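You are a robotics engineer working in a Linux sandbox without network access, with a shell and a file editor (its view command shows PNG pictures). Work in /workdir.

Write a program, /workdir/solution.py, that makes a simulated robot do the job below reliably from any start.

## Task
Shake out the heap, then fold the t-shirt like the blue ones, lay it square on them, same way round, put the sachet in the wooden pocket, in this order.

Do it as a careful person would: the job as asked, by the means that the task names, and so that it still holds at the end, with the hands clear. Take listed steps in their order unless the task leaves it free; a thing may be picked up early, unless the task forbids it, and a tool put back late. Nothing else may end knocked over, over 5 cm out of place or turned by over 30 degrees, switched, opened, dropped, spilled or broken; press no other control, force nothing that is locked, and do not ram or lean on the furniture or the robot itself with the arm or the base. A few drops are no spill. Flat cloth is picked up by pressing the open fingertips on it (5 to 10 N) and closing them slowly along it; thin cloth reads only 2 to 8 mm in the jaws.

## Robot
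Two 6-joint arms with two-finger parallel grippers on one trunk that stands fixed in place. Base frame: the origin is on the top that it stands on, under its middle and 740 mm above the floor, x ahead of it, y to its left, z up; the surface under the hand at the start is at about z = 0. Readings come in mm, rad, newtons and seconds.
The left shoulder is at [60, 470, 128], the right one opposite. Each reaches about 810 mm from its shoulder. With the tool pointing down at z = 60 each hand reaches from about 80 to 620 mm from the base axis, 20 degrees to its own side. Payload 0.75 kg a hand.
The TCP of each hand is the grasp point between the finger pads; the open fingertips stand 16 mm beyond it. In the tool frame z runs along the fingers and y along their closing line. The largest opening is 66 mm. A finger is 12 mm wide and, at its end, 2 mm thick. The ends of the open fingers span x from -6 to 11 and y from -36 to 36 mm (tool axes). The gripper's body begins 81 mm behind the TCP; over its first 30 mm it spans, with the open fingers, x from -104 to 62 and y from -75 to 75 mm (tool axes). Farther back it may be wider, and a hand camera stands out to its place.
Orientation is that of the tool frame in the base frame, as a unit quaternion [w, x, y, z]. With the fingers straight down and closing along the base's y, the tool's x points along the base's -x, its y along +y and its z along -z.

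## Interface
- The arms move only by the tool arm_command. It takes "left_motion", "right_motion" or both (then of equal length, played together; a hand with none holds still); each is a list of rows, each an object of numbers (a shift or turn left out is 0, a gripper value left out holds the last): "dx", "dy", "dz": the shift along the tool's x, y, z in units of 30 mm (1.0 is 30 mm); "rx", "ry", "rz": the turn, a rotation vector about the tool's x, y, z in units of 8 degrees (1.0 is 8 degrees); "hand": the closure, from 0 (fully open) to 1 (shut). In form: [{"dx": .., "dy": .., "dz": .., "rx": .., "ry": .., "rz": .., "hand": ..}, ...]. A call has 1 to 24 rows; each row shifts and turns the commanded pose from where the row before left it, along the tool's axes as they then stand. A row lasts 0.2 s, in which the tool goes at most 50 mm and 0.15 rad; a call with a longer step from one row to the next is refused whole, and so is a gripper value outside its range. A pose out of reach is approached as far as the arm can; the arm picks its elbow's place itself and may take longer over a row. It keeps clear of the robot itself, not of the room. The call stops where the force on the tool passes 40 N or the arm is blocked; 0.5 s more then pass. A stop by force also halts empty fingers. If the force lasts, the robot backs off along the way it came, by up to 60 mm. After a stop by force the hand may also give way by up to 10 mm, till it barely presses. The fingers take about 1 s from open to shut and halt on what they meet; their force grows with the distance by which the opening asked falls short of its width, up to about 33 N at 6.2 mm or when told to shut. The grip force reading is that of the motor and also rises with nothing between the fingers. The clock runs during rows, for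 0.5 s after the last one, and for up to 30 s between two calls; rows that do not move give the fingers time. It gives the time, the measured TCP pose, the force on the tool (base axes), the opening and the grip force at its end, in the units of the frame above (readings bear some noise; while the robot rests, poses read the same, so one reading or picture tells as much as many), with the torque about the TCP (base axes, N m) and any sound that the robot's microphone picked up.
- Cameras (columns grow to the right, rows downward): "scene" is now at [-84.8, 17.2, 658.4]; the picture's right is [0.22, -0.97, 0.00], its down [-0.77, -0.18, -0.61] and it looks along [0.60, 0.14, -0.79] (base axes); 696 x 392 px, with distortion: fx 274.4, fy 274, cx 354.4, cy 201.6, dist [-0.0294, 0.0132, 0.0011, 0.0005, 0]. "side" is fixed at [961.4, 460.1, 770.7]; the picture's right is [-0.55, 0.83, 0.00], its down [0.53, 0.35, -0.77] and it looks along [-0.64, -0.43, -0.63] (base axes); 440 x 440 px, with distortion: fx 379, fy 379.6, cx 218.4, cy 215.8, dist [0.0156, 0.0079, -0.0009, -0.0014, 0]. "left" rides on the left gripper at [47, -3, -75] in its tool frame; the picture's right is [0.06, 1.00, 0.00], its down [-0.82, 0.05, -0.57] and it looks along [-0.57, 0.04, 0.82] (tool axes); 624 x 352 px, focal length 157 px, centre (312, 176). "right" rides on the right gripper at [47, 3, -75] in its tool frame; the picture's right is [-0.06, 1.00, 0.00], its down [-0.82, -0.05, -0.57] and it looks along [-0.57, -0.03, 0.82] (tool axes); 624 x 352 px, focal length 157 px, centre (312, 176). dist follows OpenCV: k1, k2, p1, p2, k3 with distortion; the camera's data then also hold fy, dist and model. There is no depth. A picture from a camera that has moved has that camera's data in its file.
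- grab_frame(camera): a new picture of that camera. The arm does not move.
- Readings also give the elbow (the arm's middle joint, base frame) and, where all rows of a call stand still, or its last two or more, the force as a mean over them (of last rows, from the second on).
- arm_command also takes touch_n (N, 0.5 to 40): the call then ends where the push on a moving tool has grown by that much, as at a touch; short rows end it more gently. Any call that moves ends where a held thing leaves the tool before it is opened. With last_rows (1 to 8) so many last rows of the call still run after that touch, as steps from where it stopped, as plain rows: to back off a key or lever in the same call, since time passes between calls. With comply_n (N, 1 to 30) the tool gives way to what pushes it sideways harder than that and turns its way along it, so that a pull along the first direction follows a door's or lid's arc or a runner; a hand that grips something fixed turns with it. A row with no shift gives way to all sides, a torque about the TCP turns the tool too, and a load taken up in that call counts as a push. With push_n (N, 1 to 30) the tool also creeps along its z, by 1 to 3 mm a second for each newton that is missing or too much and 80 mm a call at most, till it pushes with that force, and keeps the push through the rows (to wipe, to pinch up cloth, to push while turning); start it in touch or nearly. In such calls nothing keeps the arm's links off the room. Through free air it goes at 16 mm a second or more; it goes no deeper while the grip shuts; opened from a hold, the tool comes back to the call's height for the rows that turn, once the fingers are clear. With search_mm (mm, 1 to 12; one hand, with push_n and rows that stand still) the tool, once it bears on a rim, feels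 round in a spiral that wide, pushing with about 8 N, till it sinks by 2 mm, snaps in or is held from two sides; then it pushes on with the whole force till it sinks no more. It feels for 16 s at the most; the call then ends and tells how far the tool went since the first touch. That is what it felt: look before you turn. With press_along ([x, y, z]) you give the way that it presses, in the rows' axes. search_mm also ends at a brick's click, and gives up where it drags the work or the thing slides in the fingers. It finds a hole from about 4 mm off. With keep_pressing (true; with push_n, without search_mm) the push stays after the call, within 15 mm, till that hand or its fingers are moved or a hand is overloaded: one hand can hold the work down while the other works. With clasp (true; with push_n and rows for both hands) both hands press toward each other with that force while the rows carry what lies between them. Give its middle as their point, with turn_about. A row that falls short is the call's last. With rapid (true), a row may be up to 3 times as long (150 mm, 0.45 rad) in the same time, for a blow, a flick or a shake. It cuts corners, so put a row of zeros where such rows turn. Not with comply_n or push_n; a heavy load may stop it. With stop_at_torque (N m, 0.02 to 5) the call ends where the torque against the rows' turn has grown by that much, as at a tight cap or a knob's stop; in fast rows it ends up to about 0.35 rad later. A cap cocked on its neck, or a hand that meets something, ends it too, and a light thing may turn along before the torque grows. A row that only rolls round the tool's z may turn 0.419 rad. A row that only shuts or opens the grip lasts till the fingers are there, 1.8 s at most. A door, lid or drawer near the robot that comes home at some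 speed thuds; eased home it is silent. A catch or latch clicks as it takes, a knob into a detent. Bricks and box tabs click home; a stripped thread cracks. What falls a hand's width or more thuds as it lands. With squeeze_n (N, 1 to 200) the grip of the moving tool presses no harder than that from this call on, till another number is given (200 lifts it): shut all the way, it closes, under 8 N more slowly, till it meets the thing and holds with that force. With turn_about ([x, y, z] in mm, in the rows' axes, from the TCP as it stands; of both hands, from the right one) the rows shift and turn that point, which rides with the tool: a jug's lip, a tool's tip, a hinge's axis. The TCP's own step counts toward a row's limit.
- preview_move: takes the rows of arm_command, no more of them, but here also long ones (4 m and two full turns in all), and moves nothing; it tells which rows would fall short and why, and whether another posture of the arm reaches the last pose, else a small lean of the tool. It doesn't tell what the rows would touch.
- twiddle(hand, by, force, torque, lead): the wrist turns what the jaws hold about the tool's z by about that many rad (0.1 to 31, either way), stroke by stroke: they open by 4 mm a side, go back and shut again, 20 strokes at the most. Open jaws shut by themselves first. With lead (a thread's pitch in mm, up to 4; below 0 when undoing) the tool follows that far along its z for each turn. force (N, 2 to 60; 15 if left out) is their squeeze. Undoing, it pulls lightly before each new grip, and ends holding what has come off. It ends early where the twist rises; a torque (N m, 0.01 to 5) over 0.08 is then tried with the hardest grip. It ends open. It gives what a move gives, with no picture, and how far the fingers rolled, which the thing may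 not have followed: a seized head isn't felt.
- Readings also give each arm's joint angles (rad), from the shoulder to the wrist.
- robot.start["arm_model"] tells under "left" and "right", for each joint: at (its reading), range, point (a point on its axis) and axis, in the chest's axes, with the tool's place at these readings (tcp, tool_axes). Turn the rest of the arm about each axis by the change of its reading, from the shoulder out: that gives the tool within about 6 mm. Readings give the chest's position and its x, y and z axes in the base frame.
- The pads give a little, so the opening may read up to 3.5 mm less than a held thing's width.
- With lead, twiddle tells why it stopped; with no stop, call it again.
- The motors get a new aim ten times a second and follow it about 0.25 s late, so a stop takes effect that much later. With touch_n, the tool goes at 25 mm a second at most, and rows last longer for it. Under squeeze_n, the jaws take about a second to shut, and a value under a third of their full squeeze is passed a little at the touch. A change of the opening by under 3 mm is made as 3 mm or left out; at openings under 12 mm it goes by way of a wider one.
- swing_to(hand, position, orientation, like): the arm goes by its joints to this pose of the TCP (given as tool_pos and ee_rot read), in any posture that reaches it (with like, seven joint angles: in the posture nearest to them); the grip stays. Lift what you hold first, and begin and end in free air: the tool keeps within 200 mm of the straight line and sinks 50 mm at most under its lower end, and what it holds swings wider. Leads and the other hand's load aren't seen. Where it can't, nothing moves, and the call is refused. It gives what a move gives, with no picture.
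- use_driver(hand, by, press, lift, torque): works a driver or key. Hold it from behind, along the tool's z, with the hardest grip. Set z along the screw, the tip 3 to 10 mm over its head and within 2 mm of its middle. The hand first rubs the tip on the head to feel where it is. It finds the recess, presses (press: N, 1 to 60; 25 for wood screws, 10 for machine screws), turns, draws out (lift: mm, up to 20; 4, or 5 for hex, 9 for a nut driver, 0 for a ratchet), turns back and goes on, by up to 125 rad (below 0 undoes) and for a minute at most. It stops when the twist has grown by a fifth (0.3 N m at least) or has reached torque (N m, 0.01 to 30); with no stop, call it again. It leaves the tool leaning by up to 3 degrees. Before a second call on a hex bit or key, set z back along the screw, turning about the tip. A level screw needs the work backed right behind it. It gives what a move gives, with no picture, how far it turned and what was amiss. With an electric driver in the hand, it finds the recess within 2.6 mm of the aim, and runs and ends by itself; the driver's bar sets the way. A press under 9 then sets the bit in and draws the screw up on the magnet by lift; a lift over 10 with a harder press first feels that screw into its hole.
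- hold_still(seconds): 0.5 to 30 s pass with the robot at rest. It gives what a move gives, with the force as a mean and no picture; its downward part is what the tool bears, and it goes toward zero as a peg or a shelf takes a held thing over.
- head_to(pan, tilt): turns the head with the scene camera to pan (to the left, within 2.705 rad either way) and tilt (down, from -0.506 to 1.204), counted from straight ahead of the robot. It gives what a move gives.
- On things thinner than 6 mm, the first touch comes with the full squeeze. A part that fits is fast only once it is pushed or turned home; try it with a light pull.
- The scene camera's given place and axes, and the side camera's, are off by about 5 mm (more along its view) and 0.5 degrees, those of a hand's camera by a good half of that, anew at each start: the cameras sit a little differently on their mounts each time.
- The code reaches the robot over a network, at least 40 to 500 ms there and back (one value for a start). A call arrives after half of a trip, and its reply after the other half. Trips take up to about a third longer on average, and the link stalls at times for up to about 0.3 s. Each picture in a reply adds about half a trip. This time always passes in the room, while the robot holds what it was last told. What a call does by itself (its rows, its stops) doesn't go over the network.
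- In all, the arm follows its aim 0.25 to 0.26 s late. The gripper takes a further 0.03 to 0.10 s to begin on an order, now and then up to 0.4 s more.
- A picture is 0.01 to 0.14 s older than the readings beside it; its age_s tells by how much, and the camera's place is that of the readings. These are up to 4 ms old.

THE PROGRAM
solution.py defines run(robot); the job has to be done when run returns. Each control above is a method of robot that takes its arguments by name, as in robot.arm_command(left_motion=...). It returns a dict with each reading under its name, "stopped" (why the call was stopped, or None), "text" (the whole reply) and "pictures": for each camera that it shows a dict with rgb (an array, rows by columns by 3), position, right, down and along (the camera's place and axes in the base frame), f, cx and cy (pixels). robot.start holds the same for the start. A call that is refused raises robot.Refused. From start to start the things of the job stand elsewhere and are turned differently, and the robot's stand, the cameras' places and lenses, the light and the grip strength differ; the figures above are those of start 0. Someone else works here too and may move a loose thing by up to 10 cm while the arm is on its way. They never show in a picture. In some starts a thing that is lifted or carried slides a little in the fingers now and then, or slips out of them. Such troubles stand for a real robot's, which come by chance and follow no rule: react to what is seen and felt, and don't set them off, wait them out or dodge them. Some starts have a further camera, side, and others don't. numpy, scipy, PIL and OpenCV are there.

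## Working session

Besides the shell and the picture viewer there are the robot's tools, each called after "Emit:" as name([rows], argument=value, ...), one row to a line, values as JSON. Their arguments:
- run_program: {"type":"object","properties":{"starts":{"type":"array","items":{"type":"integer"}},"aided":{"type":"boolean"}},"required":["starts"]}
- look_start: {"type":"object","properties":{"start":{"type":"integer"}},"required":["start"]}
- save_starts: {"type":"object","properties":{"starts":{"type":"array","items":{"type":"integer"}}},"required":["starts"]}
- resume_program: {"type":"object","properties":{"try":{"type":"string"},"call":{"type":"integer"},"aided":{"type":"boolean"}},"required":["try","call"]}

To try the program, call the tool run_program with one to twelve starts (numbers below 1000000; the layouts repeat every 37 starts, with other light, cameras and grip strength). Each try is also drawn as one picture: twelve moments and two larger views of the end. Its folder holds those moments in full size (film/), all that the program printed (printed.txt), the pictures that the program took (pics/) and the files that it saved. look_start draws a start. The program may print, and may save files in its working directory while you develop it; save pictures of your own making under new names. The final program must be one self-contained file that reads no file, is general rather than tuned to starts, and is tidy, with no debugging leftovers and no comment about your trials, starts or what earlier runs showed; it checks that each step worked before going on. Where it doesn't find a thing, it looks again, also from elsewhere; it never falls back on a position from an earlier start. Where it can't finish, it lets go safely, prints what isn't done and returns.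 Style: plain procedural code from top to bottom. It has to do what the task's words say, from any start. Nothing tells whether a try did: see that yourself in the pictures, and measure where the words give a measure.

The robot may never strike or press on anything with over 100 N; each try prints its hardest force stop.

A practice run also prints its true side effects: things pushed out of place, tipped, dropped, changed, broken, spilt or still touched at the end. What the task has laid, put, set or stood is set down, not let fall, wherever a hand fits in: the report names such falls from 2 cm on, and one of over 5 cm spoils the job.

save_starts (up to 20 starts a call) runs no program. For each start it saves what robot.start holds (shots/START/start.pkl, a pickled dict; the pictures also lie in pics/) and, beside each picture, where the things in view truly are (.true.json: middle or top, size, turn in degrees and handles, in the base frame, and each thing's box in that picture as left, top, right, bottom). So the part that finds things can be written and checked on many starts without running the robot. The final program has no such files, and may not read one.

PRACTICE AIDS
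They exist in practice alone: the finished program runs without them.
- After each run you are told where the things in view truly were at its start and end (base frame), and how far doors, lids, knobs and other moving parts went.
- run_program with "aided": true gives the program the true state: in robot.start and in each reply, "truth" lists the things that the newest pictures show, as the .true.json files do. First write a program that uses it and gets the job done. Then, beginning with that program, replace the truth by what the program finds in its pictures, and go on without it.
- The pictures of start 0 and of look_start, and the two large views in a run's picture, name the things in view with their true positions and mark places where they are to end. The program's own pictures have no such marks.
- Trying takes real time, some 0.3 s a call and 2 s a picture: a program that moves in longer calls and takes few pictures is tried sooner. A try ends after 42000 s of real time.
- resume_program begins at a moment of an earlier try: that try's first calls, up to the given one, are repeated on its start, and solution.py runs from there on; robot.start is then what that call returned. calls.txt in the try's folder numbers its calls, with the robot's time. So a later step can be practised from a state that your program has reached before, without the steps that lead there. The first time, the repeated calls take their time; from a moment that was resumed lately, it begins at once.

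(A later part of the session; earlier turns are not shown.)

```bash
cd /workdir; cat dev/base4.py
```

```text
SIDE={'left':1,'right':-1}
FAST=95.
V={}
def tr():
    t=truth()
    if t: log('   truth',{k:v for k,v in t.items() if k not in('name','box')})
def closure(mm): return 1-mm/66
def tipped(R,toward,tilt): return ex(lift(perp(along(toward)),0)*-np.radians(tilt))@R
def reach(h,points,head,least=0,pitch=(0,0),most=56):
    """hand with that heading, tilted no more than it takes to reach all the points"""
    for tilt in np.arange(least,most+1,2.):
        R=tipped(ori(head,tilt),*pitch)
        if all(ok(h,tcp(p,R),R) for p in points): return R
    log('   no reach',h,np.round(points)); return R
def aloft(h,xy,z,least,pace=None):
    return at(xy,z,reach(h,[lift(xy,z)],radial(h,xy),least,most=88),None,pace)
def within(h,p,R):
    """R, or R tilted away from the shoulder until the fingertips reach p"""
    for tilt in np.arange(0,80,2.):
        Q=tipped(R,radial(h,p),tilt)
        if ok(h,tcp(p,Q),Q): return Q
    return R
def way(h,xy,z,R,grip=None,pace=None): return at(xy,z,within(h,lift(xy,z),R),grip,pace)
def aim(h): p,R=S['cmd'][h]; return p+16*R[:,2],R
def park_pose(h): return at((200,420*SIDE[h]),265,ori(-25*SIDE[h],20),None,FAST)
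def raised(h,z,pace=None): p,R=aim(h); return way(h,p,max(p[2],z),R,None,pace)
def look():
    cam=snap('scene'); return cam,find_shirt(cam,S['table'])
def hand_view(h,z):
    """picture of a hand's camera with its own fingers blacked out, as colour maps on level z"""
    cam=snap(h); v,u=np.indices(cam['rgb'].shape[:2])
    gap=0.77*S['r'][h+'_gripper_width']-9+0.25*(v-143)
    cam['rgb']=np.maximum(cam['rgb'],1)*((v<134)|((np.abs(u-cam['cx'])<gap)&(v<260)))[...,None]
    return cam if z is None else colours(cam,z)
def match_view(h,c,shirt,target):
    """where this hand finds the shirt, less where the scene camera found it"""
    prior=S['bias'][h]; i,j=cells(target+prior).round().astype(int); n,m=55,14
    cut=lambda img,r:np.pad(img.astype(np.float32),r)[j:j+2*r+1,i:i+2*r+1]
    k=(np.arange(-n,n+1)*CELL)**2
    weight=cut(c['seen'],n)*np.exp(-(k[:,None]+k)/(2*50.**2)).astype(np.float32)
    mine=cut(c['yellow'],n); i,j=cells(target).round().astype(int)
    miss=cv2.matchTemplate(cut(shirt,n+m),weight*(1-2*mine),cv2.TM_CCORR)+(weight*mine).sum()
    k=(np.arange(-m,m+1)*CELL)**2
    dy,dx=np.unravel_index((miss+0.12*(k[:,None]+k)).argmin(),miss.shape)
    found=prior-A(dx-m,dy-m)*CELL
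    log('   match',h,np.round(found,1),'miss',round(float(miss[dy,dx])),'of',round(float(weight.sum())))
    return found
def edge_along(c,p,out,span):
    """how far from p the yellow ends on the line along out"""
    s=np.arange(-span,span,1.); P=p+s[:,None]*out
    y,seen=(np.mean([sample(c[n],P+k*perp(out)) for k in(-4,0,4)],0) for n in('yellow','seen'))
    score=np.cumsum((y-0.5)*seen); i=score.argmax()
    return float(s[i]) if score[i]>1.5 and score[i]-score[-1]>1.5 else None
def hold(h,edge,out,bite,gap=9.,tilt=0.,pitch=4.,**more):
    """plan of a pinch across an edge: one fingertip that far in on the cloth, the other just outside and a little lower"""
    head=max((heading(perp(out)),heading(-perp(out))),key=lambda a:along(a)@along(0.7*radial(h,edge)))
    R=reach(h,[lift(edge,-8),lift(edge+12*along(head),50)],head,tilt,(heading(-out),pitch))
    return dict(edge=edge,out=out,bite=bite,gap=gap,R=R,ahead=along(head)*max(0,14-0.7*np.degrees(np.arccos(-R[2,2]))),**more)
def middle(g,edge): return edge+g['out']*(g['gap']-g['bite'])/2
def holds(h): return S['r'][h+'_gripper_width']>0.7
def hover(T,G,z):
    ways={}
    for h,g in G.items():
        c=closure(g['bite']+g['gap']); p=T[h]+g.get('ahead',0)
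        ways[h]=[way(h,p-0.15*(p-aim(h)[0][:2]),z+55,g['R'],c,FAST),way(h,p,z,g['R'],c)]
    return go(**ways)
def press_shut(T,G,surface=2.,pace=22):
    go(**{h:at(T[h],surface+14,g['R'],closure(g['bite']+g['gap']),pace) for h,g in G.items()})
    give={h:np.linalg.norm(T[h]-shoulder(h)[:2])/375 for h in G}; lag={h:tip(h)-aim(h)[0] for h in G}
    off={h:np.clip(lag[h][:2],-6,6)+1.5*along(radial(h,T[h])) for h in G}
    go(**{h:at(T[h]-off[h],surface-np.clip(lag[h][2],-4,9)-V.get('F',5)*give[h],G[h]['R'],None,12) for h in G}); log('   lag',{h:np.round(lag[h],1) for h in G}); show('down',G)
    paths={}
    for h,g in G.items():
        p,R=S['cmd'][h]; force=S['r'][h+'_force'][2]
        p=p-A(0,0,np.clip(10-force,0,8)*give[h]-np.clip(force-18,0,6)*give[h]/2)
        shift=-lift(g['out'],0)*g.get('follow',0.35)*(g['bite']+g['gap'])
        paths[h]=[(p,R,S['grip'][h])]+[(p+shift*k,R,1.) for k in(0.05,0.3,0.65,1,1,1)]
    S['squeeze']=30; play(paths); S['squeeze']=200
    if any(S['r'][h+'_grip_force']<10 and holds(h) for h in G): grip(1.,G)
    show('pinch',G)
    return {h:g for h,g in G.items() if not holds(h)}
def pinch(shirt,G,surface=2.,z=3.):
    for attempt in range(3):
        hover({h:middle(g,g['edge'])+S['bias'][h] for h,g in G.items()},G,surface+38); T={}
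        for h,g in G.items():
            c=hand_view(h,z); S['bias'][h]=match_view(h,c,shirt,g['edge']); e=g['edge']+S['bias'][h]; d=[None,None]
            if 'side' in g:
                d[0]=edge_along(c,e-g['out']*g['bite']*0.8+g['side']*g['inset'],g['side'],16); e=e+g['side']*(d[0] or 0)
            d[1]=edge_along(c,e,g['out'],16+6*attempt); e=e+g['out']*(d[1] or 0)
            log('   side, edge',d); g['found']=e-S['bias'][h]; T[h]=middle(g,e)
        G=press_shut(T,G,surface)
        if not G: return True
        log('   MISSED',list(G))
        for g in G.values(): g['bite']+=4; g['gap']+=2
    return False
def let_go(hands,opening=24,sweep=None):
    paths={h:[(*S['cmd'][h],closure(max(14,S['r'][h+'_gripper_width']+8) if sweep else opening))] for h in hands}; ways={}
    for h in hands:
        S['grip'][h]=closure(opening); p,R=aim(h); q=p[:2]+(sweep[h] if sweep else 0)
        ways[h]=[way(h,q,p[2]+8,R,None,14),way(h,q,p[2]+45,R,None,30),way(h,q+25*along(radial(h,q)+180),max(125,p[2]+60),R,None,FAST),park_pose(h)]
    rest=route(ways)
    return play({h:paths[h]+rest[h] for h in hands})
def shake(times,drop=80):
    paths={}
    for h in HANDS:
        p,R=S['cmd'][h]; low=p-A(0,0,drop); paths[h]=[(low,R,1.),(low,R,1.),(p,R,1.),(p,R,1.)]*times
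    return paths
def spot(x,h,u,v): return place(A(u,v*SIDE[h]),x)
def rim(shirt,x,h): return to_frame(outline(shirt,2.),x)*[1,SIDE[h]]
def width_at(P,u): return P[np.abs(P[:,0]-u)<5,1].max()
def outward(x,h): return perp(along(x[2]))*SIDE[h]
def measure_strip(shirt,x):
    edge=outline(shirt)
    P=to_frame(edge,x); (l,el),(r,er)=side_line(P,20,385,1),side_line(P,20,385,-1)
    x=A(*place(A(0,(l[0]+r[0])/2),x),x[2]+np.degrees(np.arctan((l[1]+r[1])/2)))
    P=to_frame(edge,x); log('strip',[(u,round(width_at(P,u)),round(width_at(P*[1,-1],u))) for u in range(20,400,60)],'ext',np.round(P.min(0)),np.round(P.max(0)))
    return x,P
```

```bash
cd /workdir; cat dev/task4.py
```

```text
LEAN={'left':30,'right':22}
def leaning(h,R,x,tilt): return tipped(R,x[2]-90*SIDE[h],tilt)
def choose_place(cam,rim,x_best,xs):
    c=colours(cam,0); things=solid_part(c['wood']|c['blue']|c['purple'],6)
    shirt=find_shirt(cam,S['table'])
    if shirt is not None: things&=~grown(shirt,8)
    room=signed_distance(things|~S['table']); rim=np.array([(u,s*v) for u,v in rim for s in(-1,1)],float)
    spots=np.array([(x,y) for x in xs for y in range(-130,131,5)],float)
    clear=sample(room,spots[:,None]+rim).min(1)
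    best=(np.minimum(clear,24)-0.15*np.abs(spots[:,1]+V.get('yc',55))-0.2*np.abs(spots[:,0]-x_best)).argmax()
    log('place',spots[best],'clear',round(clear[best]))
    return spots[best]
def spread_heap(cam,shirt):
    x1,yc=choose_place(cam,[(0,235),(40,215),(90,165),(200,165),(325,165)],165,range(135,200,5))
    a,b=far_ends(cam,shirt); out=unit(a-b); ends={'left':a,'right':b}
    T={h:ends[h]-SIDE[h]*out*12 for h in HANDS}
    G={h:dict(out=out,bite=18,gap=18,follow=0,R=reach(h,[lift(T[h],-8),lift(T[h],110)],radial(h,T[h]),24)) for h in HANDS}
    for attempt in range(3):
        hover(T,G,70)
        for h in G:
            c=hand_view(h,5); deep=-signed_distance(c['yellow']|~c['seen'])
            P=GRID[(deep>=10+3*attempt)&c['yellow']&c['seen']&(np.linalg.norm(GRID-T[h],axis=-1)<55)]
            if len(P): T[h]=P[(P@out*SIDE[h]-0.35*np.linalg.norm(P-T[h],axis=1)).argmax()]
        G=press_shut(T,G,3.)
        if not G: break
    else: return False
    half=185; side=lambda h,x:A(x,yc+SIDE[h]*half)
    if not go(**{h:[raised(h,90),aloft(h,(side(h,380)+T[h])/2,290,40),aloft(h,side(h,380),450,55)] for h in HANDS}): return False
    while half<220:
        pull=S['r']['right_force'][1]-S['r']['left_force'][1]; log('   half',half,'pull',round(pull,1))
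        if pull>7: break
        half+=18
        if not go(**{h:aloft(h,side(h,380),450,55) for h in HANDS}): return False
    half-=4
    if not play(shake(2)): return False
    if not go(**{h:[aloft(h,side(h,x1+390),375,55),aloft(h,side(h,x1+240),240,40),aloft(h,side(h,x1),20,20)] for h in HANDS}): return False
    let_go(HANDS,34,{h:A(-V.get('sw1',0),SIDE[h]*V.get('sw1',0)) for h in HANDS}); return True
def lay_from_hem(cam,shirt,a,b):
    x0,yc=choose_place(cam,[(0,160),(120,160),(245,195),(290,215),(330,230),(385,135),(425,55),(420,0)],120,range(95,160,5))
    t=unit(b-a); u=perp(t); ends=dict(zip(HANDS,sorted([(a,-t),(b,t)],key=lambda e:-e[0][1])))
    G={h:hold(h,p-14*o,-u,V.get('b2',18),tilt=15,pitch=V.get('p2',3),side=o,inset=14) for h,(p,o) in ends.items()}
    if not pinch(shirt,G): return False
    half=np.linalg.norm(aim('left')[0]-aim('right')[0])/2+V.get('tense',2); log('   half',half)
    side=lambda h,x:A(x,yc+SIDE[h]*half)+S['bias'][h]*[1,0]
    if not go(**{h:[raised(h,70),aloft(h,side(h,np.clip(a[0],320,460)),330,50),aloft(h,side(h,460),535,72)] for h in HANDS}): return False
    if V.get('n2',1) and not play(shake(V.get('n2',1))): return False
    show('shaken')
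    end={h:reach(h,[lift(side(h,x0+18),0)],-90*SIDE[h],15) for h in HANDS}
    if not go(**{h:[aloft(h,side(h,590),440,65),aloft(h,side(h,400),290,45),way(h,side(h,x0+90),70,end[h]),at(side(h,x0+18),4,end[h],None,30)] for h in HANDS}): return False
    show('laid'); let_go(HANDS,24,{h:A(-V.get('sw2',24),0) for h in HANDS}); return True
def turn_over(h,x,start,flat,line,R,top):
    """carry the pinched point from start over the line, to the mirror image of where it lay on the flat shirt"""
    b=S['bias'][h]; pivot=line+5; ways=[]
    for a in(40,70,105,135):
        u,v=start+(flat-start)*min(1,a/105); r=V.get('k',0.93)*(v-pivot)
        ways.append(way(h,spot(x,h,u,pivot+r*np.cos(np.radians(a)))+b,4+r*np.sin(np.radians(a)),R,None,28))
    end=2*pivot-flat[1]; log('   fold',h,np.round(start),np.round(flat),round(end))
    ways+=[way(h,spot(x,h,flat[0],end+14)+b,top+10,R,None,28),way(h,spot(x,h,flat[0],end)+b,top,R,None,15)]
    if not go(**{h:ways}): return False
    return let_go([h],22,{h:-outward(x,h)*V.get('sw3',22)})
def fold_sides(shirt,x,now,flat,bite,line,tops):
    G={h:hold(h,spot(x,h,*now[h]),outward(x,h),bite) for h in HANDS}
    if not pinch(shirt,G): return False
    start={h:to_frame(g['found'],x)*[1,SIDE[h]]-A(0,g['bite']) for h,g in G.items()}
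    u,v=start['right']; L=v-line-5
    if not go(right=way('right',spot(x,'right',u,v-0.04*L)+S['bias']['right'],4+0.25*L,leaning('right',G['right']['R'],x,25),None,28)): return False
    return all(turn_over(h,x,start[h],start[h]+flat[h]-now[h],line,G[h]['R'],top) for h,top in zip(HANDS,tops))
def fold_corners(shirt,x):
    now={h:A(V.get('cu',55),width_at(rim(shirt,x,h),V.get('cu',55))) for h in HANDS}
    return fold_sides(shirt,x,now,now,V.get('b4',16),V.get('l4',84),(7,7))
def cuff(shirt,x,h):
    P=rim(shirt,x,h); Q=P[(P[:,0]>235)&(P[:,0]<365)]; u=min(Q[Q[:,1]>Q[:,1].max()-3,0].mean()-V.get('su',16),325)
    return A(u,width_at(P,u))
def fold_sleeves(shirt,x,flat):
    now={h:cuff(shirt,x,h) for h in HANDS}
    flat={h:flat[h] if np.linalg.norm(flat[h]-now[h])<70 and now[h][1]>190 else now[h] for h in HANDS}
    return fold_sides(shirt,x,now,flat,V.get('b3',18),V.get('l3',87),(9,13))
def fold_hem(shirt,x):
    """fold the hem onto the shoulders and pinch both together; gives the frame, the length to the fold and to the collar"""
    x,P=measure_strip(shirt,x); top=P[np.abs(P[:,1])<80,0].max(); G={}; across={}; shoulders={}
    for h in HANDS:
        Q=rim(shirt,x,h); v=across[h]=np.clip(width_at(Q,Q[:,0].min()+25)-V.get('in5',17),60,82); line=Q[np.abs(Q[:,1]-v)<6,0]
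        G[h]=hold(h,spot(x,h,line.min(),v),-along(x[2]),V.get('b5',22),tilt=LEAN[h],pitch=V.get('p5',9)); shoulders[h]=np.median(line[line>300])
    if not pinch(shirt,G,4.,6.): return None
    land=np.mean(list(shoulders.values()))-V.get('b6',33); yaw=V.get('yaw',25); log('   shoulders',shoulders,'across',across,'land',land,'top',top)
    start={h:to_frame(g['found'],x)[0]+g['bite'] for h,g in G.items()}; ways={}
    for h in HANDS:
        L=(land-start[h])/2; ways[h]=[]
        for a in np.radians([20,45,70,95,120,145,165]):
            r=L*(1-0.1*np.sin(2*a)**2-0.05*np.sin(a)); p=spot(x,h,land-L-r*np.cos(a),across[h])+S['bias'][h]; z=6+r*np.sin(a)
            ways[h].append(at(p,z,reach(h,[lift(p,z)],x[2]-90*SIDE[h],LEAN[h]),None,35))
    if not go(**ways): return None
    for h in HANDS:
        c=hand_view(h,5); c['seen']&=to_frame(GRID-S['bias'][h],x)[...,0]>land-4
        S['bias'][h]=match_view(h,c,shirt,spot(x,h,shoulders[h],across[h]))
    inner={h:spot(x,h,land,across[h])+S['bias'][h] for h in HANDS}; G={}
    for h in HANDS:
        out=along(x[2]+yaw*SIDE[h]); bite=np.clip((shoulders[h]-land)*np.cos(np.radians(yaw)),24,44)
        G[h]=hold(h,inner[h]+bite*out,out,bite,gap=V.get('g6',10),tilt=28,pitch=V.get('p6',8),follow=0.45)
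    if not go(**{h:way(h,inner[h],24,aim(h)[1],None,15) for h in HANDS}): return None
    snap('side'); todo=dict(G)
    for attempt in range(3):
        if press_shut({h:middle(g,g['edge']) for h,g in todo.items()},todo,5.,7): return None
        if not go(**{h:way(h,inner[h]-12*along(x[2]),55,G[h]['R'],None,25) for h in todo}): return None
        left={h:float(sample(hand_view(h,5)['yellow'],np.array([spot(x,h,shoulders[h]-du,across[h]+dv)+S['bias'][h] for du in(6,10,14) for dv in(-6,0,6)])).mean()) for h in todo}
        log('   left on the table',left); snap('side'); tr()
        todo={h:G[h] for h in todo if left[h]>0.5}
        if not todo: break
        for h,g in todo.items(): G[h]=todo[h]=hold(h,g['edge'],g['out'],g['bite']+3,gap=g['gap']+3,tilt=28,pitch=14,follow=0.45)
        if not go(**{h:way(h,inner[h],24,G[h]['R'],None,20) for h in todo}): return None
    return x,(land-np.mean(list(start.values())))/2,top-land
def board_rim(n=8):
    k=np.linspace(-1,1,n); e=np.ones(n)
    return np.vstack([np.c_[k,e],np.c_[k,-e],np.c_[e,k],np.c_[-e,k]])*BOARD/2+A(POCKET,0)
def work_pose(board,strip,x):
    """a free place for the board, at which both hands reach the pile"""
    clear=signed_distance(strip); table=-signed_distance(S['table']); rim=board_rim(); best=None
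    hand=place(A([365,175],[335,160]),x)
    for a in range(-50,11,5):
        spots=np.array([(x,y) for x in range(120,330,10) for y in range(100,460,10)],float); turned=lambda P:spots[:,None]+place(np.atleast_2d(P),A(0,0,a))
        P=turned(rim); short=lambda d,least:np.maximum(least-d.min(1),0)
        cost=6*(short(sample(clear,P),24)+short(sample(table,P),-10)+short(np.linalg.norm(P-shoulder('left')[:2],axis=-1),135)+short(np.linalg.norm(P,axis=-1),80))
        Q=np.abs(to_frame(hand-spots[:,None],A(0,0,a))-A(PILE_AHEAD,0))-PILE/2
        cost+=3*short(Q.max(-1),32)+3*short(np.linalg.norm(turned(A(PILE_AHEAD-100,75))-shoulder('left')[:2],axis=-1),235)
        far=np.linalg.norm(turned(A([PILE_AHEAD+130,-75],[PILE_AHEAD-100,-75]))-shoulder('right')[:2],axis=-1)
        cost+=np.maximum(far-[700,660],0).sum(1)+0.04*np.linalg.norm(spots-board[:2],axis=1)+0.3*abs(a-board[2])+0.4*abs(a+10)
        i=cost.argmin()
        if best is None or cost[i]<best[0]: best=(cost[i],A(*spots[i],a),far[i])
    log('work pose',best); return best[1]
def board_truth():
    t=truth('wooden pocket')
    if t: log('   true board',t['top'],t['yaw']-90)
def slide_board(board,goal):
    """take the board by the side wall of its pocket and slide it to goal"""
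    h='left'; wall=A(-4,-61); R=reach(h,[lift(place(wall,board),10)],board[2]); opening=closure(50)
    p=place(wall,board)+S['bias'][h]*0.5
    if not go(left=[way(h,p,150,R,opening,FAST),way(h,p,52,R)]): return False
    seen=match_board(hand_view(h,None),board,-1); log('   board',np.round(board,1),'by hand',seen if seen is None else np.round(seen,1))
    if seen is None: seen=board
    R=reach(h,[lift(place(wall,seen),10)],seen[2]); p=place(wall,seen); lag=np.clip(tip(h)-aim(h)[0],-8,8)
    if not go(left=[at(p-0.6*lag[:2],36,R),at(p-0.6*lag[:2],14-lag[2],R,None,15)]): return False
    S['squeeze']=40; grip(1.,[h],5); show('wall',[h])
    if not 3<S['r']['left_gripper_width']<13: return False
    start=aim(h)[0]; z=start[2]+V.get('relief',6); now=board; to=goal.copy()
    for attempt in range(3):
        ways=[]
        for k in(0.25,0.5,0.75,1):
            x=now+k*(to-now); ways.append(way(h,start[:2]+place(wall,x)-place(wall,board),z,ex(A(0,0,np.radians(x[2]-board[2])))@R,None,18))
        if not go(turn=0.05,left=ways): return False
        show('slid',[h]); found=find_board(snap('scene'),goal); log('   at',found,'goal',goal,'torque',S['r']['left_torque']); board_truth()
        if found is None or(np.linalg.norm(found[:2]-goal[:2])<8 and abs(found[2]-goal[2])<3.5): break
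        now,to=to,to+np.clip(goal-found,[-25,-25,-12],[25,25,12])
    S['squeeze']=200; grip(closure(26),[h],2); p,R=aim(h)
    return go(left=[way(h,p,60,R,None,25),way(h,p,170,R,None,FAST),park_pose(h)])
def on_pile(cam,pile):
    """how the yellow shirt lies on the pile: its collar end and far end, its middle at both, its width"""
    P=to_frame(outline(find_shirt(cam,S['table'],PILE_TOP+12)),pile); collar=np.percentile(P[np.abs(P[:,1])<75,0],2); far=np.median(np.sort(P[np.abs(P[:,1])<45,0])[-25:])
    (l,_),(r,_)=side_line(P,far-150,far-25,1),side_line(P,far-150,far-25,-1); mid=(l+r)/2
    return dict(collar=collar,far=far,near_v=mid[0]-60*mid[1],far_v=mid[0]+100*mid[1],width=l[0]-r[0])
def lay_on_pile(x,hang,collar,pile):
    bias=dict(S['bias']); start={h:aim(h)[0][:2] for h in HANDS}
    v={h:to_frame(start[h]-bias[h],x)[1]+SIDE[h]*V.get('t6',2) for h in HANDS}; R={h:aim(h)[1] for h in HANDS}
    end=collar-(hang+collar)/2; edge=end+hang; log('   hang',hang,'collar',collar,'v',v)
    rise={h:[way(h,start[h]-du*along(x[2]),z,R[h]) for du,z in((20,100),(60,hang-15),(95,PILE_TOP+hang+35))] for h in HANDS}
    if not go(step=35,**rise): return False
    snap('side'); near=far=0.
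    R={h:tipped(ori(pile[2]-(90+V.get('y7',0))*SIDE[h],20 if h=='left' else 40),pile[2],V.get('p7',12)) for h in HANDS}
    def both(*points): return {h:[way(h,place(A(u,v[h]+dv),pile)+bias[h],PILE_TOP+z,R[h],None,pace) for u,dv,z,pace in points] for h in HANDS}
    def arc(a,r): return(edge-r*np.sin(np.radians(a)),far+(near-far)*a/90,6+r*np.cos(np.radians(a)),28)
    over=V.get('over',14)
    for attempt in range(V.get('tries',2)):
        if not go(**both((edge+over,far,hang+35,35))): return False
        if attempt==0: snap('side')
        if not go(**both((edge+over-4,far,hang-12,20),arc(15,hang-14),arc(35,hang-12),arc(55,hang-10),arc(72,hang-7),(end+4,near,26,20))): return False
        show('laid'); m=on_pile(snap('scene'),pile); log('   on pile',{k:round(v,1) for k,v in m.items()}); tr(); snap('side')
        if attempt+1==V.get('tries',2) or max(abs(m['near_v']),abs(m['far_v']))<8 and m['far']>edge-10: break
        if not go(**both(arc(65,hang-8),arc(35,hang-8),arc(10,hang+10))): return False
        far-=np.clip(m['far_v'],-25,25); near-=np.clip(m['near_v'],-25,25); shift=np.clip(edge-m['far'],0,25); over+=shift
    if not go(**both((end,near,V.get('z6',8),12))): return False
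    show('set'); let_go(HANDS,V.get('r6',34),{h:-along(pile[2])*V.get('sw6',36) for h in HANDS}); return True
def take_sachet(h,x,level):
    head=max((x[2]+k*180 for k in(-1,0,1)),key=lambda a:along(a)@along(0.6*radial(h,x[:2]))); p=x[:2]+22*along(head)
    R=reach(h,[lift(p,0),lift(p,60)],head)
    if not go(**{h:[way(h,p,150,R,0.,FAST),way(h,p,level+62,R)]}): return False
    cam=hand_view(h,None); seen=find_sachet(cam,np.linalg.norm(GRID-x[:2],axis=-1)<140); log('   sachet',np.round(x),'by hand',seen if seen is None else np.round(seen),truth('sachet'))
    if seen is None: return False
    p=seen[:2]; R=reach(h,[lift(p,0),lift(p,60)],head+(seen[2]-head+90)%180-90)
    if not go(**{h:at(p,level+34,R)}): return False
    lag=np.clip(tip(h)-aim(h)[0],-9,9)
    if not go(**{h:at(p-lag[:2],level+7-lag[2],R,None,16)}): return False
    S['squeeze']=9; grip(1.,[h],2); show('sachet',[h]); S['held']=tip(h)[2]-level
    return 30<S['r'][h+'_gripper_width']<50
def set_down(h,p,R,level):
    if not go(**{h:way(h,p,level+S['held']+12,R,None,14)}): return False
    lag=tip(h)-aim(h)[0]; go(**{h:way(h,p,level+S['held']-lag[2]-2,R,None,7)}); show('set down',[h])
    grip(closure(S['r'][h+'_gripper_width']+12),[h],3); p,R=aim(h)
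    return go(**{h:[way(h,p,p[2]+35,R,None,20),way(h,p,160,R,None,FAST),park_pose(h)]})
def put_in_pocket(board):
    h='left'; R=reach(h,[lift(board[:2],10)],board[2]-90); p,Q=aim(h); z=S['held']+41
    if not go(left=[way(h,p,z-20,Q,None,15),way(h,place(A(-5,-230),board),z-8,R),way(h,place(A(-5,-165),board),z,R)],step=36): return False
    lag=np.clip(tip(h)[2]-z,-12,0); log('   lag',lag)
    if not go(left=[way(h,place(A(-5,-140),board),z-lag,R,None,15),way(h,place(A(-5,40),board),z-lag,R)],step=36): return False
    seen=match_board(hand_view(h,None),board); log('   pocket',np.round(board,1),'by hand',seen if seen is None else np.round(seen,1)); board_truth()
    if seen is None: seen=board
    R=reach(h,[lift(seen[:2],10)],seen[2]-90)
    if not go(left=way(h,seen[:2],z-4,R,None,20)): return False
    return set_down(h,seen[:2]-np.clip(tip(h)[:2]-aim(h)[0][:2],-8,8),R,8)
def stow_sachet(board):
    for attempt in range(6):
        cam=snap('scene'); x=find_sachet(cam,grown(S['table'],10)); found=find_board(cam,board); board=board if found is None else found
        if x is None: return False
        u,v=to_frame(x,board); log('sachet',np.round(x),'in pocket frame',round(u),round(v),truth('sachet'))
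        if abs(u)<34 and abs(v)<70: return True
        h='left' if np.linalg.norm(x[:2]-shoulder('left')[:2])<570 else 'right'
        if take_sachet(h,x,6 if -45<u<60 and abs(v)<115 else 0):
            p,Q=aim(h); R=ori(0); spot=A(265,15)
            if put_in_pocket(board) if h=='left' else go(step=36,right=[way(h,p,p[2]+16,Q,None,15),way(h,spot,p[2]+16,R)]) and set_down(h,spot,R,0): continue
        show('failed'); let_go([h],66)
    return False
```

```bash
cd /workdir; cat dev/job4.py dev/runner.py; cat dev/layouts.py | head -30; cat dev/vision.py
```

```text
VAR={17:dict(cu=55,yaw=12,p6=6),4:dict(cu=30,n2=0,y7=20),6:dict(cu=80,p6=0,n2=0,p7=0),20:dict(cu=55,p6=14,sw1=20,y7=20,p7=22),27:dict(cu=30,yaw=35,sw1=20,p7=0,y7=20),21:dict(cu=80,tense=5),5:dict(cu=55,n2=0,sw1=20,b6=40,p7=22),32:dict(cu=55,tense=5,n2=0,y7=20,b6=27)}
def job(robot):
    begin(robot); S['bias']={h:np.zeros(2) for h in HANDS}
    L=layout(); V.update(VAR.get(L,{})); log('layout',L,V)
    go(**{h:park_pose(h) for h in HANDS}); head(0,1.0)
    cam=snap('scene'); S['table']=find_table(cam); home=find_board(cam); board_truth()
    shirt=find_shirt(cam,S['table']); x=None
    for attempt in range(5):
        m=measure_flat(shirt); hem=find_hem(shirt); log('state',m and {k:np.round(v,2).tolist() for k,v in m.items()}); tr()
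        if m and m['hem']<5 and m['cover']>0.93 and m['length']>385 and 285<m['width']<335 and abs(m['frame'][2])<45: x=m['frame']; break
        if attempt==4: return
        done=lay_from_hem(cam,shirt,hem[1],hem[2]) if hem and hem[0]<6.5 and m['area']>70000 else spread_heap(cam,shirt)
        if not done: show('failed'); let_go(HANDS)
        cam,shirt=look()
    flat={h:cuff(shirt,x,h) for h in HANDS}
    log('== corners',S['r']['time_s'])
    if not fold_corners(shirt,x): show('failed'); let_go(HANDS)
    cam,shirt=look(); tr()
    log('== sleeves',S['r']['time_s'])
    if not fold_sleeves(shirt,x,flat): show('failed'); let_go(HANDS)
    cam,shirt=look(); tr(); snap('side')
    board=find_board(cam,home); board=home if board is None else board; goal=work_pose(board,shirt,x)
    log('== slide',S['r']['time_s'])
    if not slide_board(board,goal): show('failed'); let_go(['left'],50); return
    cam,shirt=look(); board=find_board(cam,goal); pile=find_pile(cam,board); log('== hem',S['r']['time_s'],pile,truth('folded blue t-shirt'))
    held=fold_hem(shirt,x)
    if held is None: show('failed'); let_go(HANDS); look(); return
    log('== lay',S['r']['time_s'])
    if not lay_on_pile(*held,pile): show('failed'); let_go(HANDS)
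    cam=snap('scene'); tr(); snap('side'); log('   on pile',{k:round(v,1) for k,v in on_pile(cam,pile).items()})
    go(left=way('left',place(A(40,0),pile),220,ori(pile[2]),None,FAST)); snap('left')
    if V.get('all',0):
        board=find_board(cam,board); slide_board(board,home); log('stowed',stow_sachet(home)); snap('side'); tr()
def run(robot):
    import traceback
    try: job(robot)
    except Exception: log(traceback.format_exc())
LAY={0: [430.0, 389.0], 1: [390.0, 378.0], 2: [362.0, 382.0], 3: [398.0, 306.0], 4: [390.0, 335.0], 5: [521.0, 327.0], 6: [340.0, 332.0], 7: [446.0, 345.0], 8: [475.0, 417.0], 9: [381.0, 461.0], 10: [445.0, 367.0], 11: [350.0, 351.0], 12: [352.0, 303.0], 13: [479.0, 438.0], 14: [393.0, 304.0], 15: [398.0, 337.0], 16: [359.0, 315.0], 17: [386.0, 348.0], 18: [506.0, 386.0], 19: [415.0, 345.0], 20: [465.0, 420.0], 21: [333.0, 342.0], 22: [432.0, 388.0], 23: [361.0, 385.0], 24: [339.0, 331.0], 25: [391.0, 446.0], 26: [469.0, 281.0], 27: [503.0, 453.0], 28: [487.0, 424.0], 29: [444.0, 427.0], 30: [627.0, 325.0], 31: [400.0, 372.0], 32: [416.0, 384.0], 33: [345.0, 322.0], 34: [356.0, 302.0], 35: [359.0, 483.0], 36: [378.0, 336.0]}
def layout():
    c=truth('linen board')['centre']
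    return min(LAY,key=lambda s:np.hypot(LAY[s][0]-c[0],LAY[s][1]-c[1]))
from scipy import ndimage, optimize
CELL=2.0
ORIGIN=A(-100,-700)
GRID=np.stack(np.meshgrid(np.arange(-100,880,CELL),np.arange(-700,700,CELL)),-1)
PILE=A(229,189); PILE_TOP=50.; BOARD=A(340,230); POCKET=129.; PILE_AHEAD=177.
SHIRT_LENGTH,SHIRT_HALF=425.,158.
def perp(v): return A(-v[1],v[0])
def heading(v): return float(np.degrees(np.arctan2(v[1],v[0])))
def along(deg): return A(np.cos(np.radians(deg)),np.sin(np.radians(deg)))
def lift(xy,z): xy=np.asarray(xy,float); return np.concatenate([xy[...,:2],np.full(xy.shape[:-1]+(1,),float(z))],-1)
def cells(P): return (np.asarray(P,float)[...,:2]-ORIGIN)/CELL
def sample(img,P):
    c=cells(P); return ndimage.map_coordinates(img.astype(np.float32),[c[...,1],c[...,0]],order=1)
def disc(mm): n=2*int(round(mm/CELL))+1; return cv2.getStructuringElement(cv2.MORPH_ELLIPSE,(n,n))
def grown(mask,mm): return cv2.dilate(mask.astype(np.uint8),disc(mm))>0
def solid_part(mask,mm): return cv2.morphologyEx(mask.astype(np.uint8),cv2.MORPH_OPEN,disc(mm))>0
def plan_view(cam,z):
    P=lift(GRID,z); uv=project(cam,P).astype(np.float32)
    d=P-cam['position']; uv[d@cam['along']<0.3*np.linalg.norm(d,axis=-1)]=-9
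    return cv2.remap(cv2.GaussianBlur(cam['rgb'].astype(np.float32),(0,0),0.6),uv[...,0],uv[...,1],cv2.INTER_LINEAR)
def table_grey(cam):
    if 'grey' not in cam:
        px=plan_view(cam,0)[(np.abs(GRID[...,0]-300)<220)&(np.abs(GRID[...,1])<520)]
        px=px[(px.min(1)>45)&(px.max(1)<1.35*px.min(1))]
        cam['grey']=np.median(px[px[:,1]>=np.percentile(px[:,1],35)],0) if len(px)>200 else A(150,150,145)
    return cam['grey']
def colours(cam,z):
    l=np.log(plan_view(cam,z)/table_grey(cam)+0.02)
    a,b,v=l[...,0]-l[...,1],l[...,1]-l[...,2],np.exp(l.max(-1))
    lit=v>0.16
    return {'yellow':lit&(b>0.24)&(b>2.15*a),
            'wood':(v>0.3)&(a>0.07)&(b>0.08)&(b<=2.15*a),
            'blue':(v>0.3)&(a<-0.075)&(a+b<-0.17),
            'purple':lit&(a>0.05)&(b<-0.07)&(a-b>0.17),
            'grey':(v>0.33)&(np.abs(a+0.01)<0.1)&(np.abs(b)<0.17),
            'seen':~grown(v<=0.03,4),'light':v,'red':lit&(a>0.42)&(b<1.2*a)}
def blob(mask,least=400.,close=3):
    m=cv2.morphologyEx(mask.astype(np.uint8),cv2.MORPH_CLOSE,disc(close))
    m=cv2.morphologyEx(m,cv2.MORPH_OPEN,disc(4))
    lab,n=ndimage.label(m)
    if n==0: return None
    size=np.bincount(lab.ravel())[1:]
    return ndimage.binary_fill_holes(lab==1+size.argmax()) if size.max()*CELL**2>=least else None
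def outline(mask,step=3.):
    c=max(cv2.findContours(mask.astype(np.uint8),cv2.RETR_EXTERNAL,cv2.CHAIN_APPROX_NONE)[0],key=len)[:,0]*CELL+ORIGIN
    if cv2.contourArea(c.astype(np.float32),True)<0: c=c[::-1]
    c=ndimage.gaussian_filter1d(c,1.2,axis=0,mode='wrap'); c=np.vstack([c,c[:1]])
    s=np.r_[0,np.cumsum(np.linalg.norm(np.diff(c,axis=0),axis=1))]; t=np.arange(0,s[-1],step)
    return np.c_[np.interp(t,s,c[:,0]),np.interp(t,s,c[:,1])]
def filled_hull(P): return cv2.fillConvexPoly(np.zeros(GRID.shape[:2],np.uint8),cv2.convexHull(cells(P).round().astype(np.int32)),1)>0
def find_table(cam):
    c=colours(cam,0)
    arms=(GRID[...,0]<240)&(np.abs(GRID[...,1])>380)
    m=cv2.morphologyEx(((c['grey']|c['yellow'])&~arms).astype(np.uint8),cv2.MORPH_CLOSE,disc(4))
    main=blob(solid_part(m,20)); pile=blob(c['blue']&grown(main,260),15000)
    if pile is not None: main|=grown(pile,110)&solid_part(m,10)&(GRID[...,0]<GRID[main][:,0].max())
    return filled_hull(GRID[main])
def signed_distance(mask):
    return (ndimage.distance_transform_edt(~mask)-ndimage.distance_transform_edt(mask)+np.where(mask,0.5,-0.5))*CELL
def place(P,x): return x[:2]+P[...,:1]*along(x[2])+P[...,1:2]*perp(along(x[2]))
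def shadow(cam,P,z):
    """where points P appear on the level z"""
    o=cam['position']; return (o+(P-o)*((z-o[2])/(P[...,2:]-o[2])))[...,:2]
def fit_solid(cam,edge,z,solid,guesses,spread=3.):
    """pose (x, y, heading) at which the outline of a convex solid, drawn on level z, runs through the points of edge"""
    def misfit(x):
        h=shadow(cam,np.c_[place(solid,x),solid[:,2]],z); h=h[cv2.convexHull(h.astype(np.float32),returnPoints=False)[:,0]]
        n=np.roll(h,-1,0)-h; n=np.c_[n[:,1],-n[:,0]]/np.linalg.norm(n,axis=1)[:,None]
        return (edge@n.T-(h*n).sum(1)).max(1)
    best=min((optimize.least_squares(misfit,g,loss='cauchy',f_scale=spread,max_nfev=30) for g in guesses),key=lambda r:r.cost)
    return best.x,float(np.median(np.abs(best.fun)))
def free_edge(mask,hidden,gap=7):
    """the points of a mask's outline that do not border on what may hide more of it"""
    edge=outline(mask); return edge[sample(grown(hidden,gap),edge)<0.5]
def block(half,z0,z1): return np.array([[a*half[0],b*half[1],z] for a in(-1,1) for b in(-1,1) for z in(z0,z1)],float)
def folded_solid(z0,z1):
    rim=[(110,78),(100,89),(-88,90),(-112,48)]
    return np.array([[a,s*b,z] for a,b in rim for s in(-1,1) for z in(z0,z1)],float)
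def find_sachet(cam,room):
    c=colours(cam,11); m=blob(c['purple']&c['seen']&room,700,close=9)
    edge=[] if m is None else free_edge(m,~c['seen'],3)
    if len(edge)<25: return None
    x,err=fit_solid(cam,edge,11,block((31,20),4,19),[A(*GRID[m].mean(0),a) for a in(0,45,90,135)])
    return x if err<4 else None
def find_board(cam,near=None):
    """pose of the board: the middle of its pocket and the heading from there to the pile"""
    c=colours(cam,4); wood=c['wood']&c['seen']
    if near is None:
        blue=blob(c['blue']&grown(S['table'],60),15000)
        if blue is None: return None
        mid=GRID[blue].mean(0); wood=blob(wood&grown(S['table'],6)&(np.linalg.norm(GRID-mid,axis=-1)<300),3500,5)
        if wood is None: return None
        pocket=GRID[np.unravel_index(signed_distance(wood).argmin(),wood.shape)]; near=A(*pocket,heading(mid-pocket))
    else: wood=blob(wood&(np.linalg.norm(GRID-place(A(70,0),near),axis=-1)<290)&grown(S['table'],6),3000,5)
    if wood is None: return None
    edge=free_edge(wood,solid_part(c['blue']|c['yellow']|c['purple'],5)|~c['seen'])
    edge=edge[sample(grown(solid_part(c['grey'],3),10),edge)>0.5]
    if len(edge)<40: return None
    x,err=fit_solid(cam,edge,4,block(BOARD/2,0,6)+A(POCKET,0,0),[near+A(0,0,a) for a in(-15,0,15)],2.)
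    return x if err<3 and abs(x[2]-near[2])<40 else None
def pile_on(board): return A(*place(A(PILE_AHEAD,-2),board),board[2])
def find_pile(cam,board):
    """pose of the pile: its middle and the heading from its collar to its far end"""
    guess=pile_on(board); c=colours(cam,42)
    blue=blob(c['blue']&(np.linalg.norm(GRID-guess[:2],axis=-1)<230),25000)
    if blue is None: return guess
    x,err=fit_solid(cam,free_edge(blue,~c['seen']),42,folded_solid(40,43),[guess])
    return x if err<4 and np.linalg.norm(x[:2]-guess[:2])>20 else guess
def find_shirt(cam,table,z=4):
    c=colours(cam,z); room=cv2.dilate(table.astype(np.uint8),disc(10))>0
    y=c['yellow']&room
    return blob(y|(c['red']&(cv2.dilate(y.astype(np.uint8),disc(8))>0)&table&~c['wood']),8000)
def to_frame(P,x): return (np.asarray(P,float)[...,:2]-x[:2])@np.column_stack([along(x[2]),perp(along(x[2]))])
def far_ends(cam,shirt):
    """the two ends of the heap, the left one first"""
    edge=outline(shirt,4.); view=unit(edge.mean(0)-cam['position'][:2])
    d=edge[:,None]-edge[None]
    length=np.hypot(0.8*d@view,d@perp(view))*(d[...,1]>0.7*np.abs(d[...,0]))
    i,j=np.unravel_index(length.argmax(),length.shape)
    return edge[i],edge[j]
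def corners(edge,arm=11):
    back,ahead=np.roll(edge,arm,0)-edge,np.roll(edge,-arm,0)-edge
    angle=np.degrees(np.arctan2(ahead[:,0]*back[:,1]-ahead[:,1]*back[:,0],(ahead*back).sum(1)))%360
    return np.flatnonzero((angle==ndimage.minimum_filter1d(angle,arm,mode='wrap'))&(angle<140))
def find_hem(shirt):
    """(misfit, corner a, corner b); the shirt lies to the left of the way from a to b"""
    edge=outline(shirt); n=len(edge); best=None; idx=corners(edge)
    for i in idx:
        for j in idx:
            a,b=edge[i],edge[j]; width=np.linalg.norm(b-a); k=(j-i)%n
            if not 215<width<350 or 3*k>1.45*width: continue
            t=(b-a)/width; u=perp(t)
            bow=np.abs((np.roll(edge,-i,0)[:k]-a)@u).mean()
            s=np.arange(5,45)
            lean=sum(np.abs((edge[(m+d*s)%n]-edge[m])@t).mean() for m,d in((i,-1),(j,1)))
            misfit=abs(width-2*SHIRT_HALF+4)/20+bow/5+lean/16
            if best is None or misfit<best[0]: best=(misfit,a,b)
    return best
def side_line(P,lo,hi,sign):
    """outermost edge on one side between lo and hi along the shirt, as (offset, slope) and its roughness"""
    us=np.arange(lo,hi,8.); vs=[]
    for u in us:
        near=P[np.abs(P[:,0]-u)<4,1]*sign; vs.append(near.max()*sign if len(near) else 0.)
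    fit=optimize.least_squares(lambda c:c[0]+c[1]*us-vs,[np.median(vs),0],loss='soft_l1',f_scale=2.,x_scale=[1,0.01])
    return fit.x,float(np.abs(fit.fun).mean())
def measure_flat(shirt):
    hem=find_hem(shirt)
    if hem is None: return None
    edge=outline(shirt); x=A(*(hem[1]+hem[2])/2,heading(perp(hem[2]-hem[1])))
    for _ in range(2):
        P=to_frame(edge,x); (l,_),(r,_)=side_line(P,25,215,1),side_line(P,25,215,-1)
        x=A(*place(A(0,(l[0]+r[0])/2),x),x[2]+np.degrees(np.arctan((l[1]+r[1])/2)))
    P=to_frame(edge,x); width=l[0]-r[0]+120*(l[1]-r[1])
    body=np.array([(u,v) for u in range(15,400,6) for v in range(-140,141,7) if u<400-0.4*max(abs(v)-55,0)],float)
    return {'frame':x,'width':width,'length':P[np.abs(P[:,1])<80,0].max(),'cover':float(sample(shirt,place(body,x)).mean()),
            'area':shirt.sum()*CELL**2,'hem':hem[0],'span':(P[:,1].min(),P[:,1].max())}
def match_board(cam,near,side=1,span=30):
    """pose close to near at which the edges round the board's pocket end part wood from table most clearly"""
    rgb=cv2.GaussianBlur(cam['rgb'].astype(np.float32),(0,0),1.)
    warm=np.log((rgb[...,0]+6)/(rgb[...,2]+6)); seen=cv2.erode((cam['rgb'].max(-1)>0).astype(np.uint8),np.ones((7,7)))
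    marks=np.array([(-41,s*v,-1,0) for s in(-1,1) for v in range(72,112,4)]+[(u,115*side,0,side) for u in range(-36,64,5)],float)
    eye=to_frame(cam['position'],near); level=np.where(((eye-marks[:,:2])*marks[:,2:]).sum(1)>0,1.,6.)
    k=np.arange(-span,span+1,1.5); shifts=np.stack(np.meshgrid(k,k),-1).reshape(-1,2); best=None
    for turn in np.arange(-7.5,8,1.5):
        x=near+A(0,0,turn); step,both=0,1
        for depth in(-4.5,-1.5,1.5,4.5):
            P=shifts[:,None]+place(marks[:,:2]+depth*marks[:,2:],x)
            uv=project(cam,np.dstack([P,np.broadcast_to(level,P.shape[:2])])).astype(np.float32)
            step=step-np.sign(depth)*cv2.remap(warm,uv,None,cv2.INTER_LINEAR)/2; both=both*cv2.remap(seen,uv,None,cv2.INTER_NEAREST)
        gain=np.tanh(step/0.35)*both; score=gain.sum(1)-0.002*(shifts**2).sum(1)-0.02*turn**2; i=score.argmax()
        if best is None or score[i]>best[0]: best=(score[i],x+A(*shifts[i],0),gain[i,:20].sum(),gain[i,20:].sum())
    return best[1] if min(best[2:])>3.5 else None
def print_area(cam,shirt): return float((solid_part(colours(cam,6)['red'],2)&~grown(~shirt,8)).sum()*CELL**2)
```

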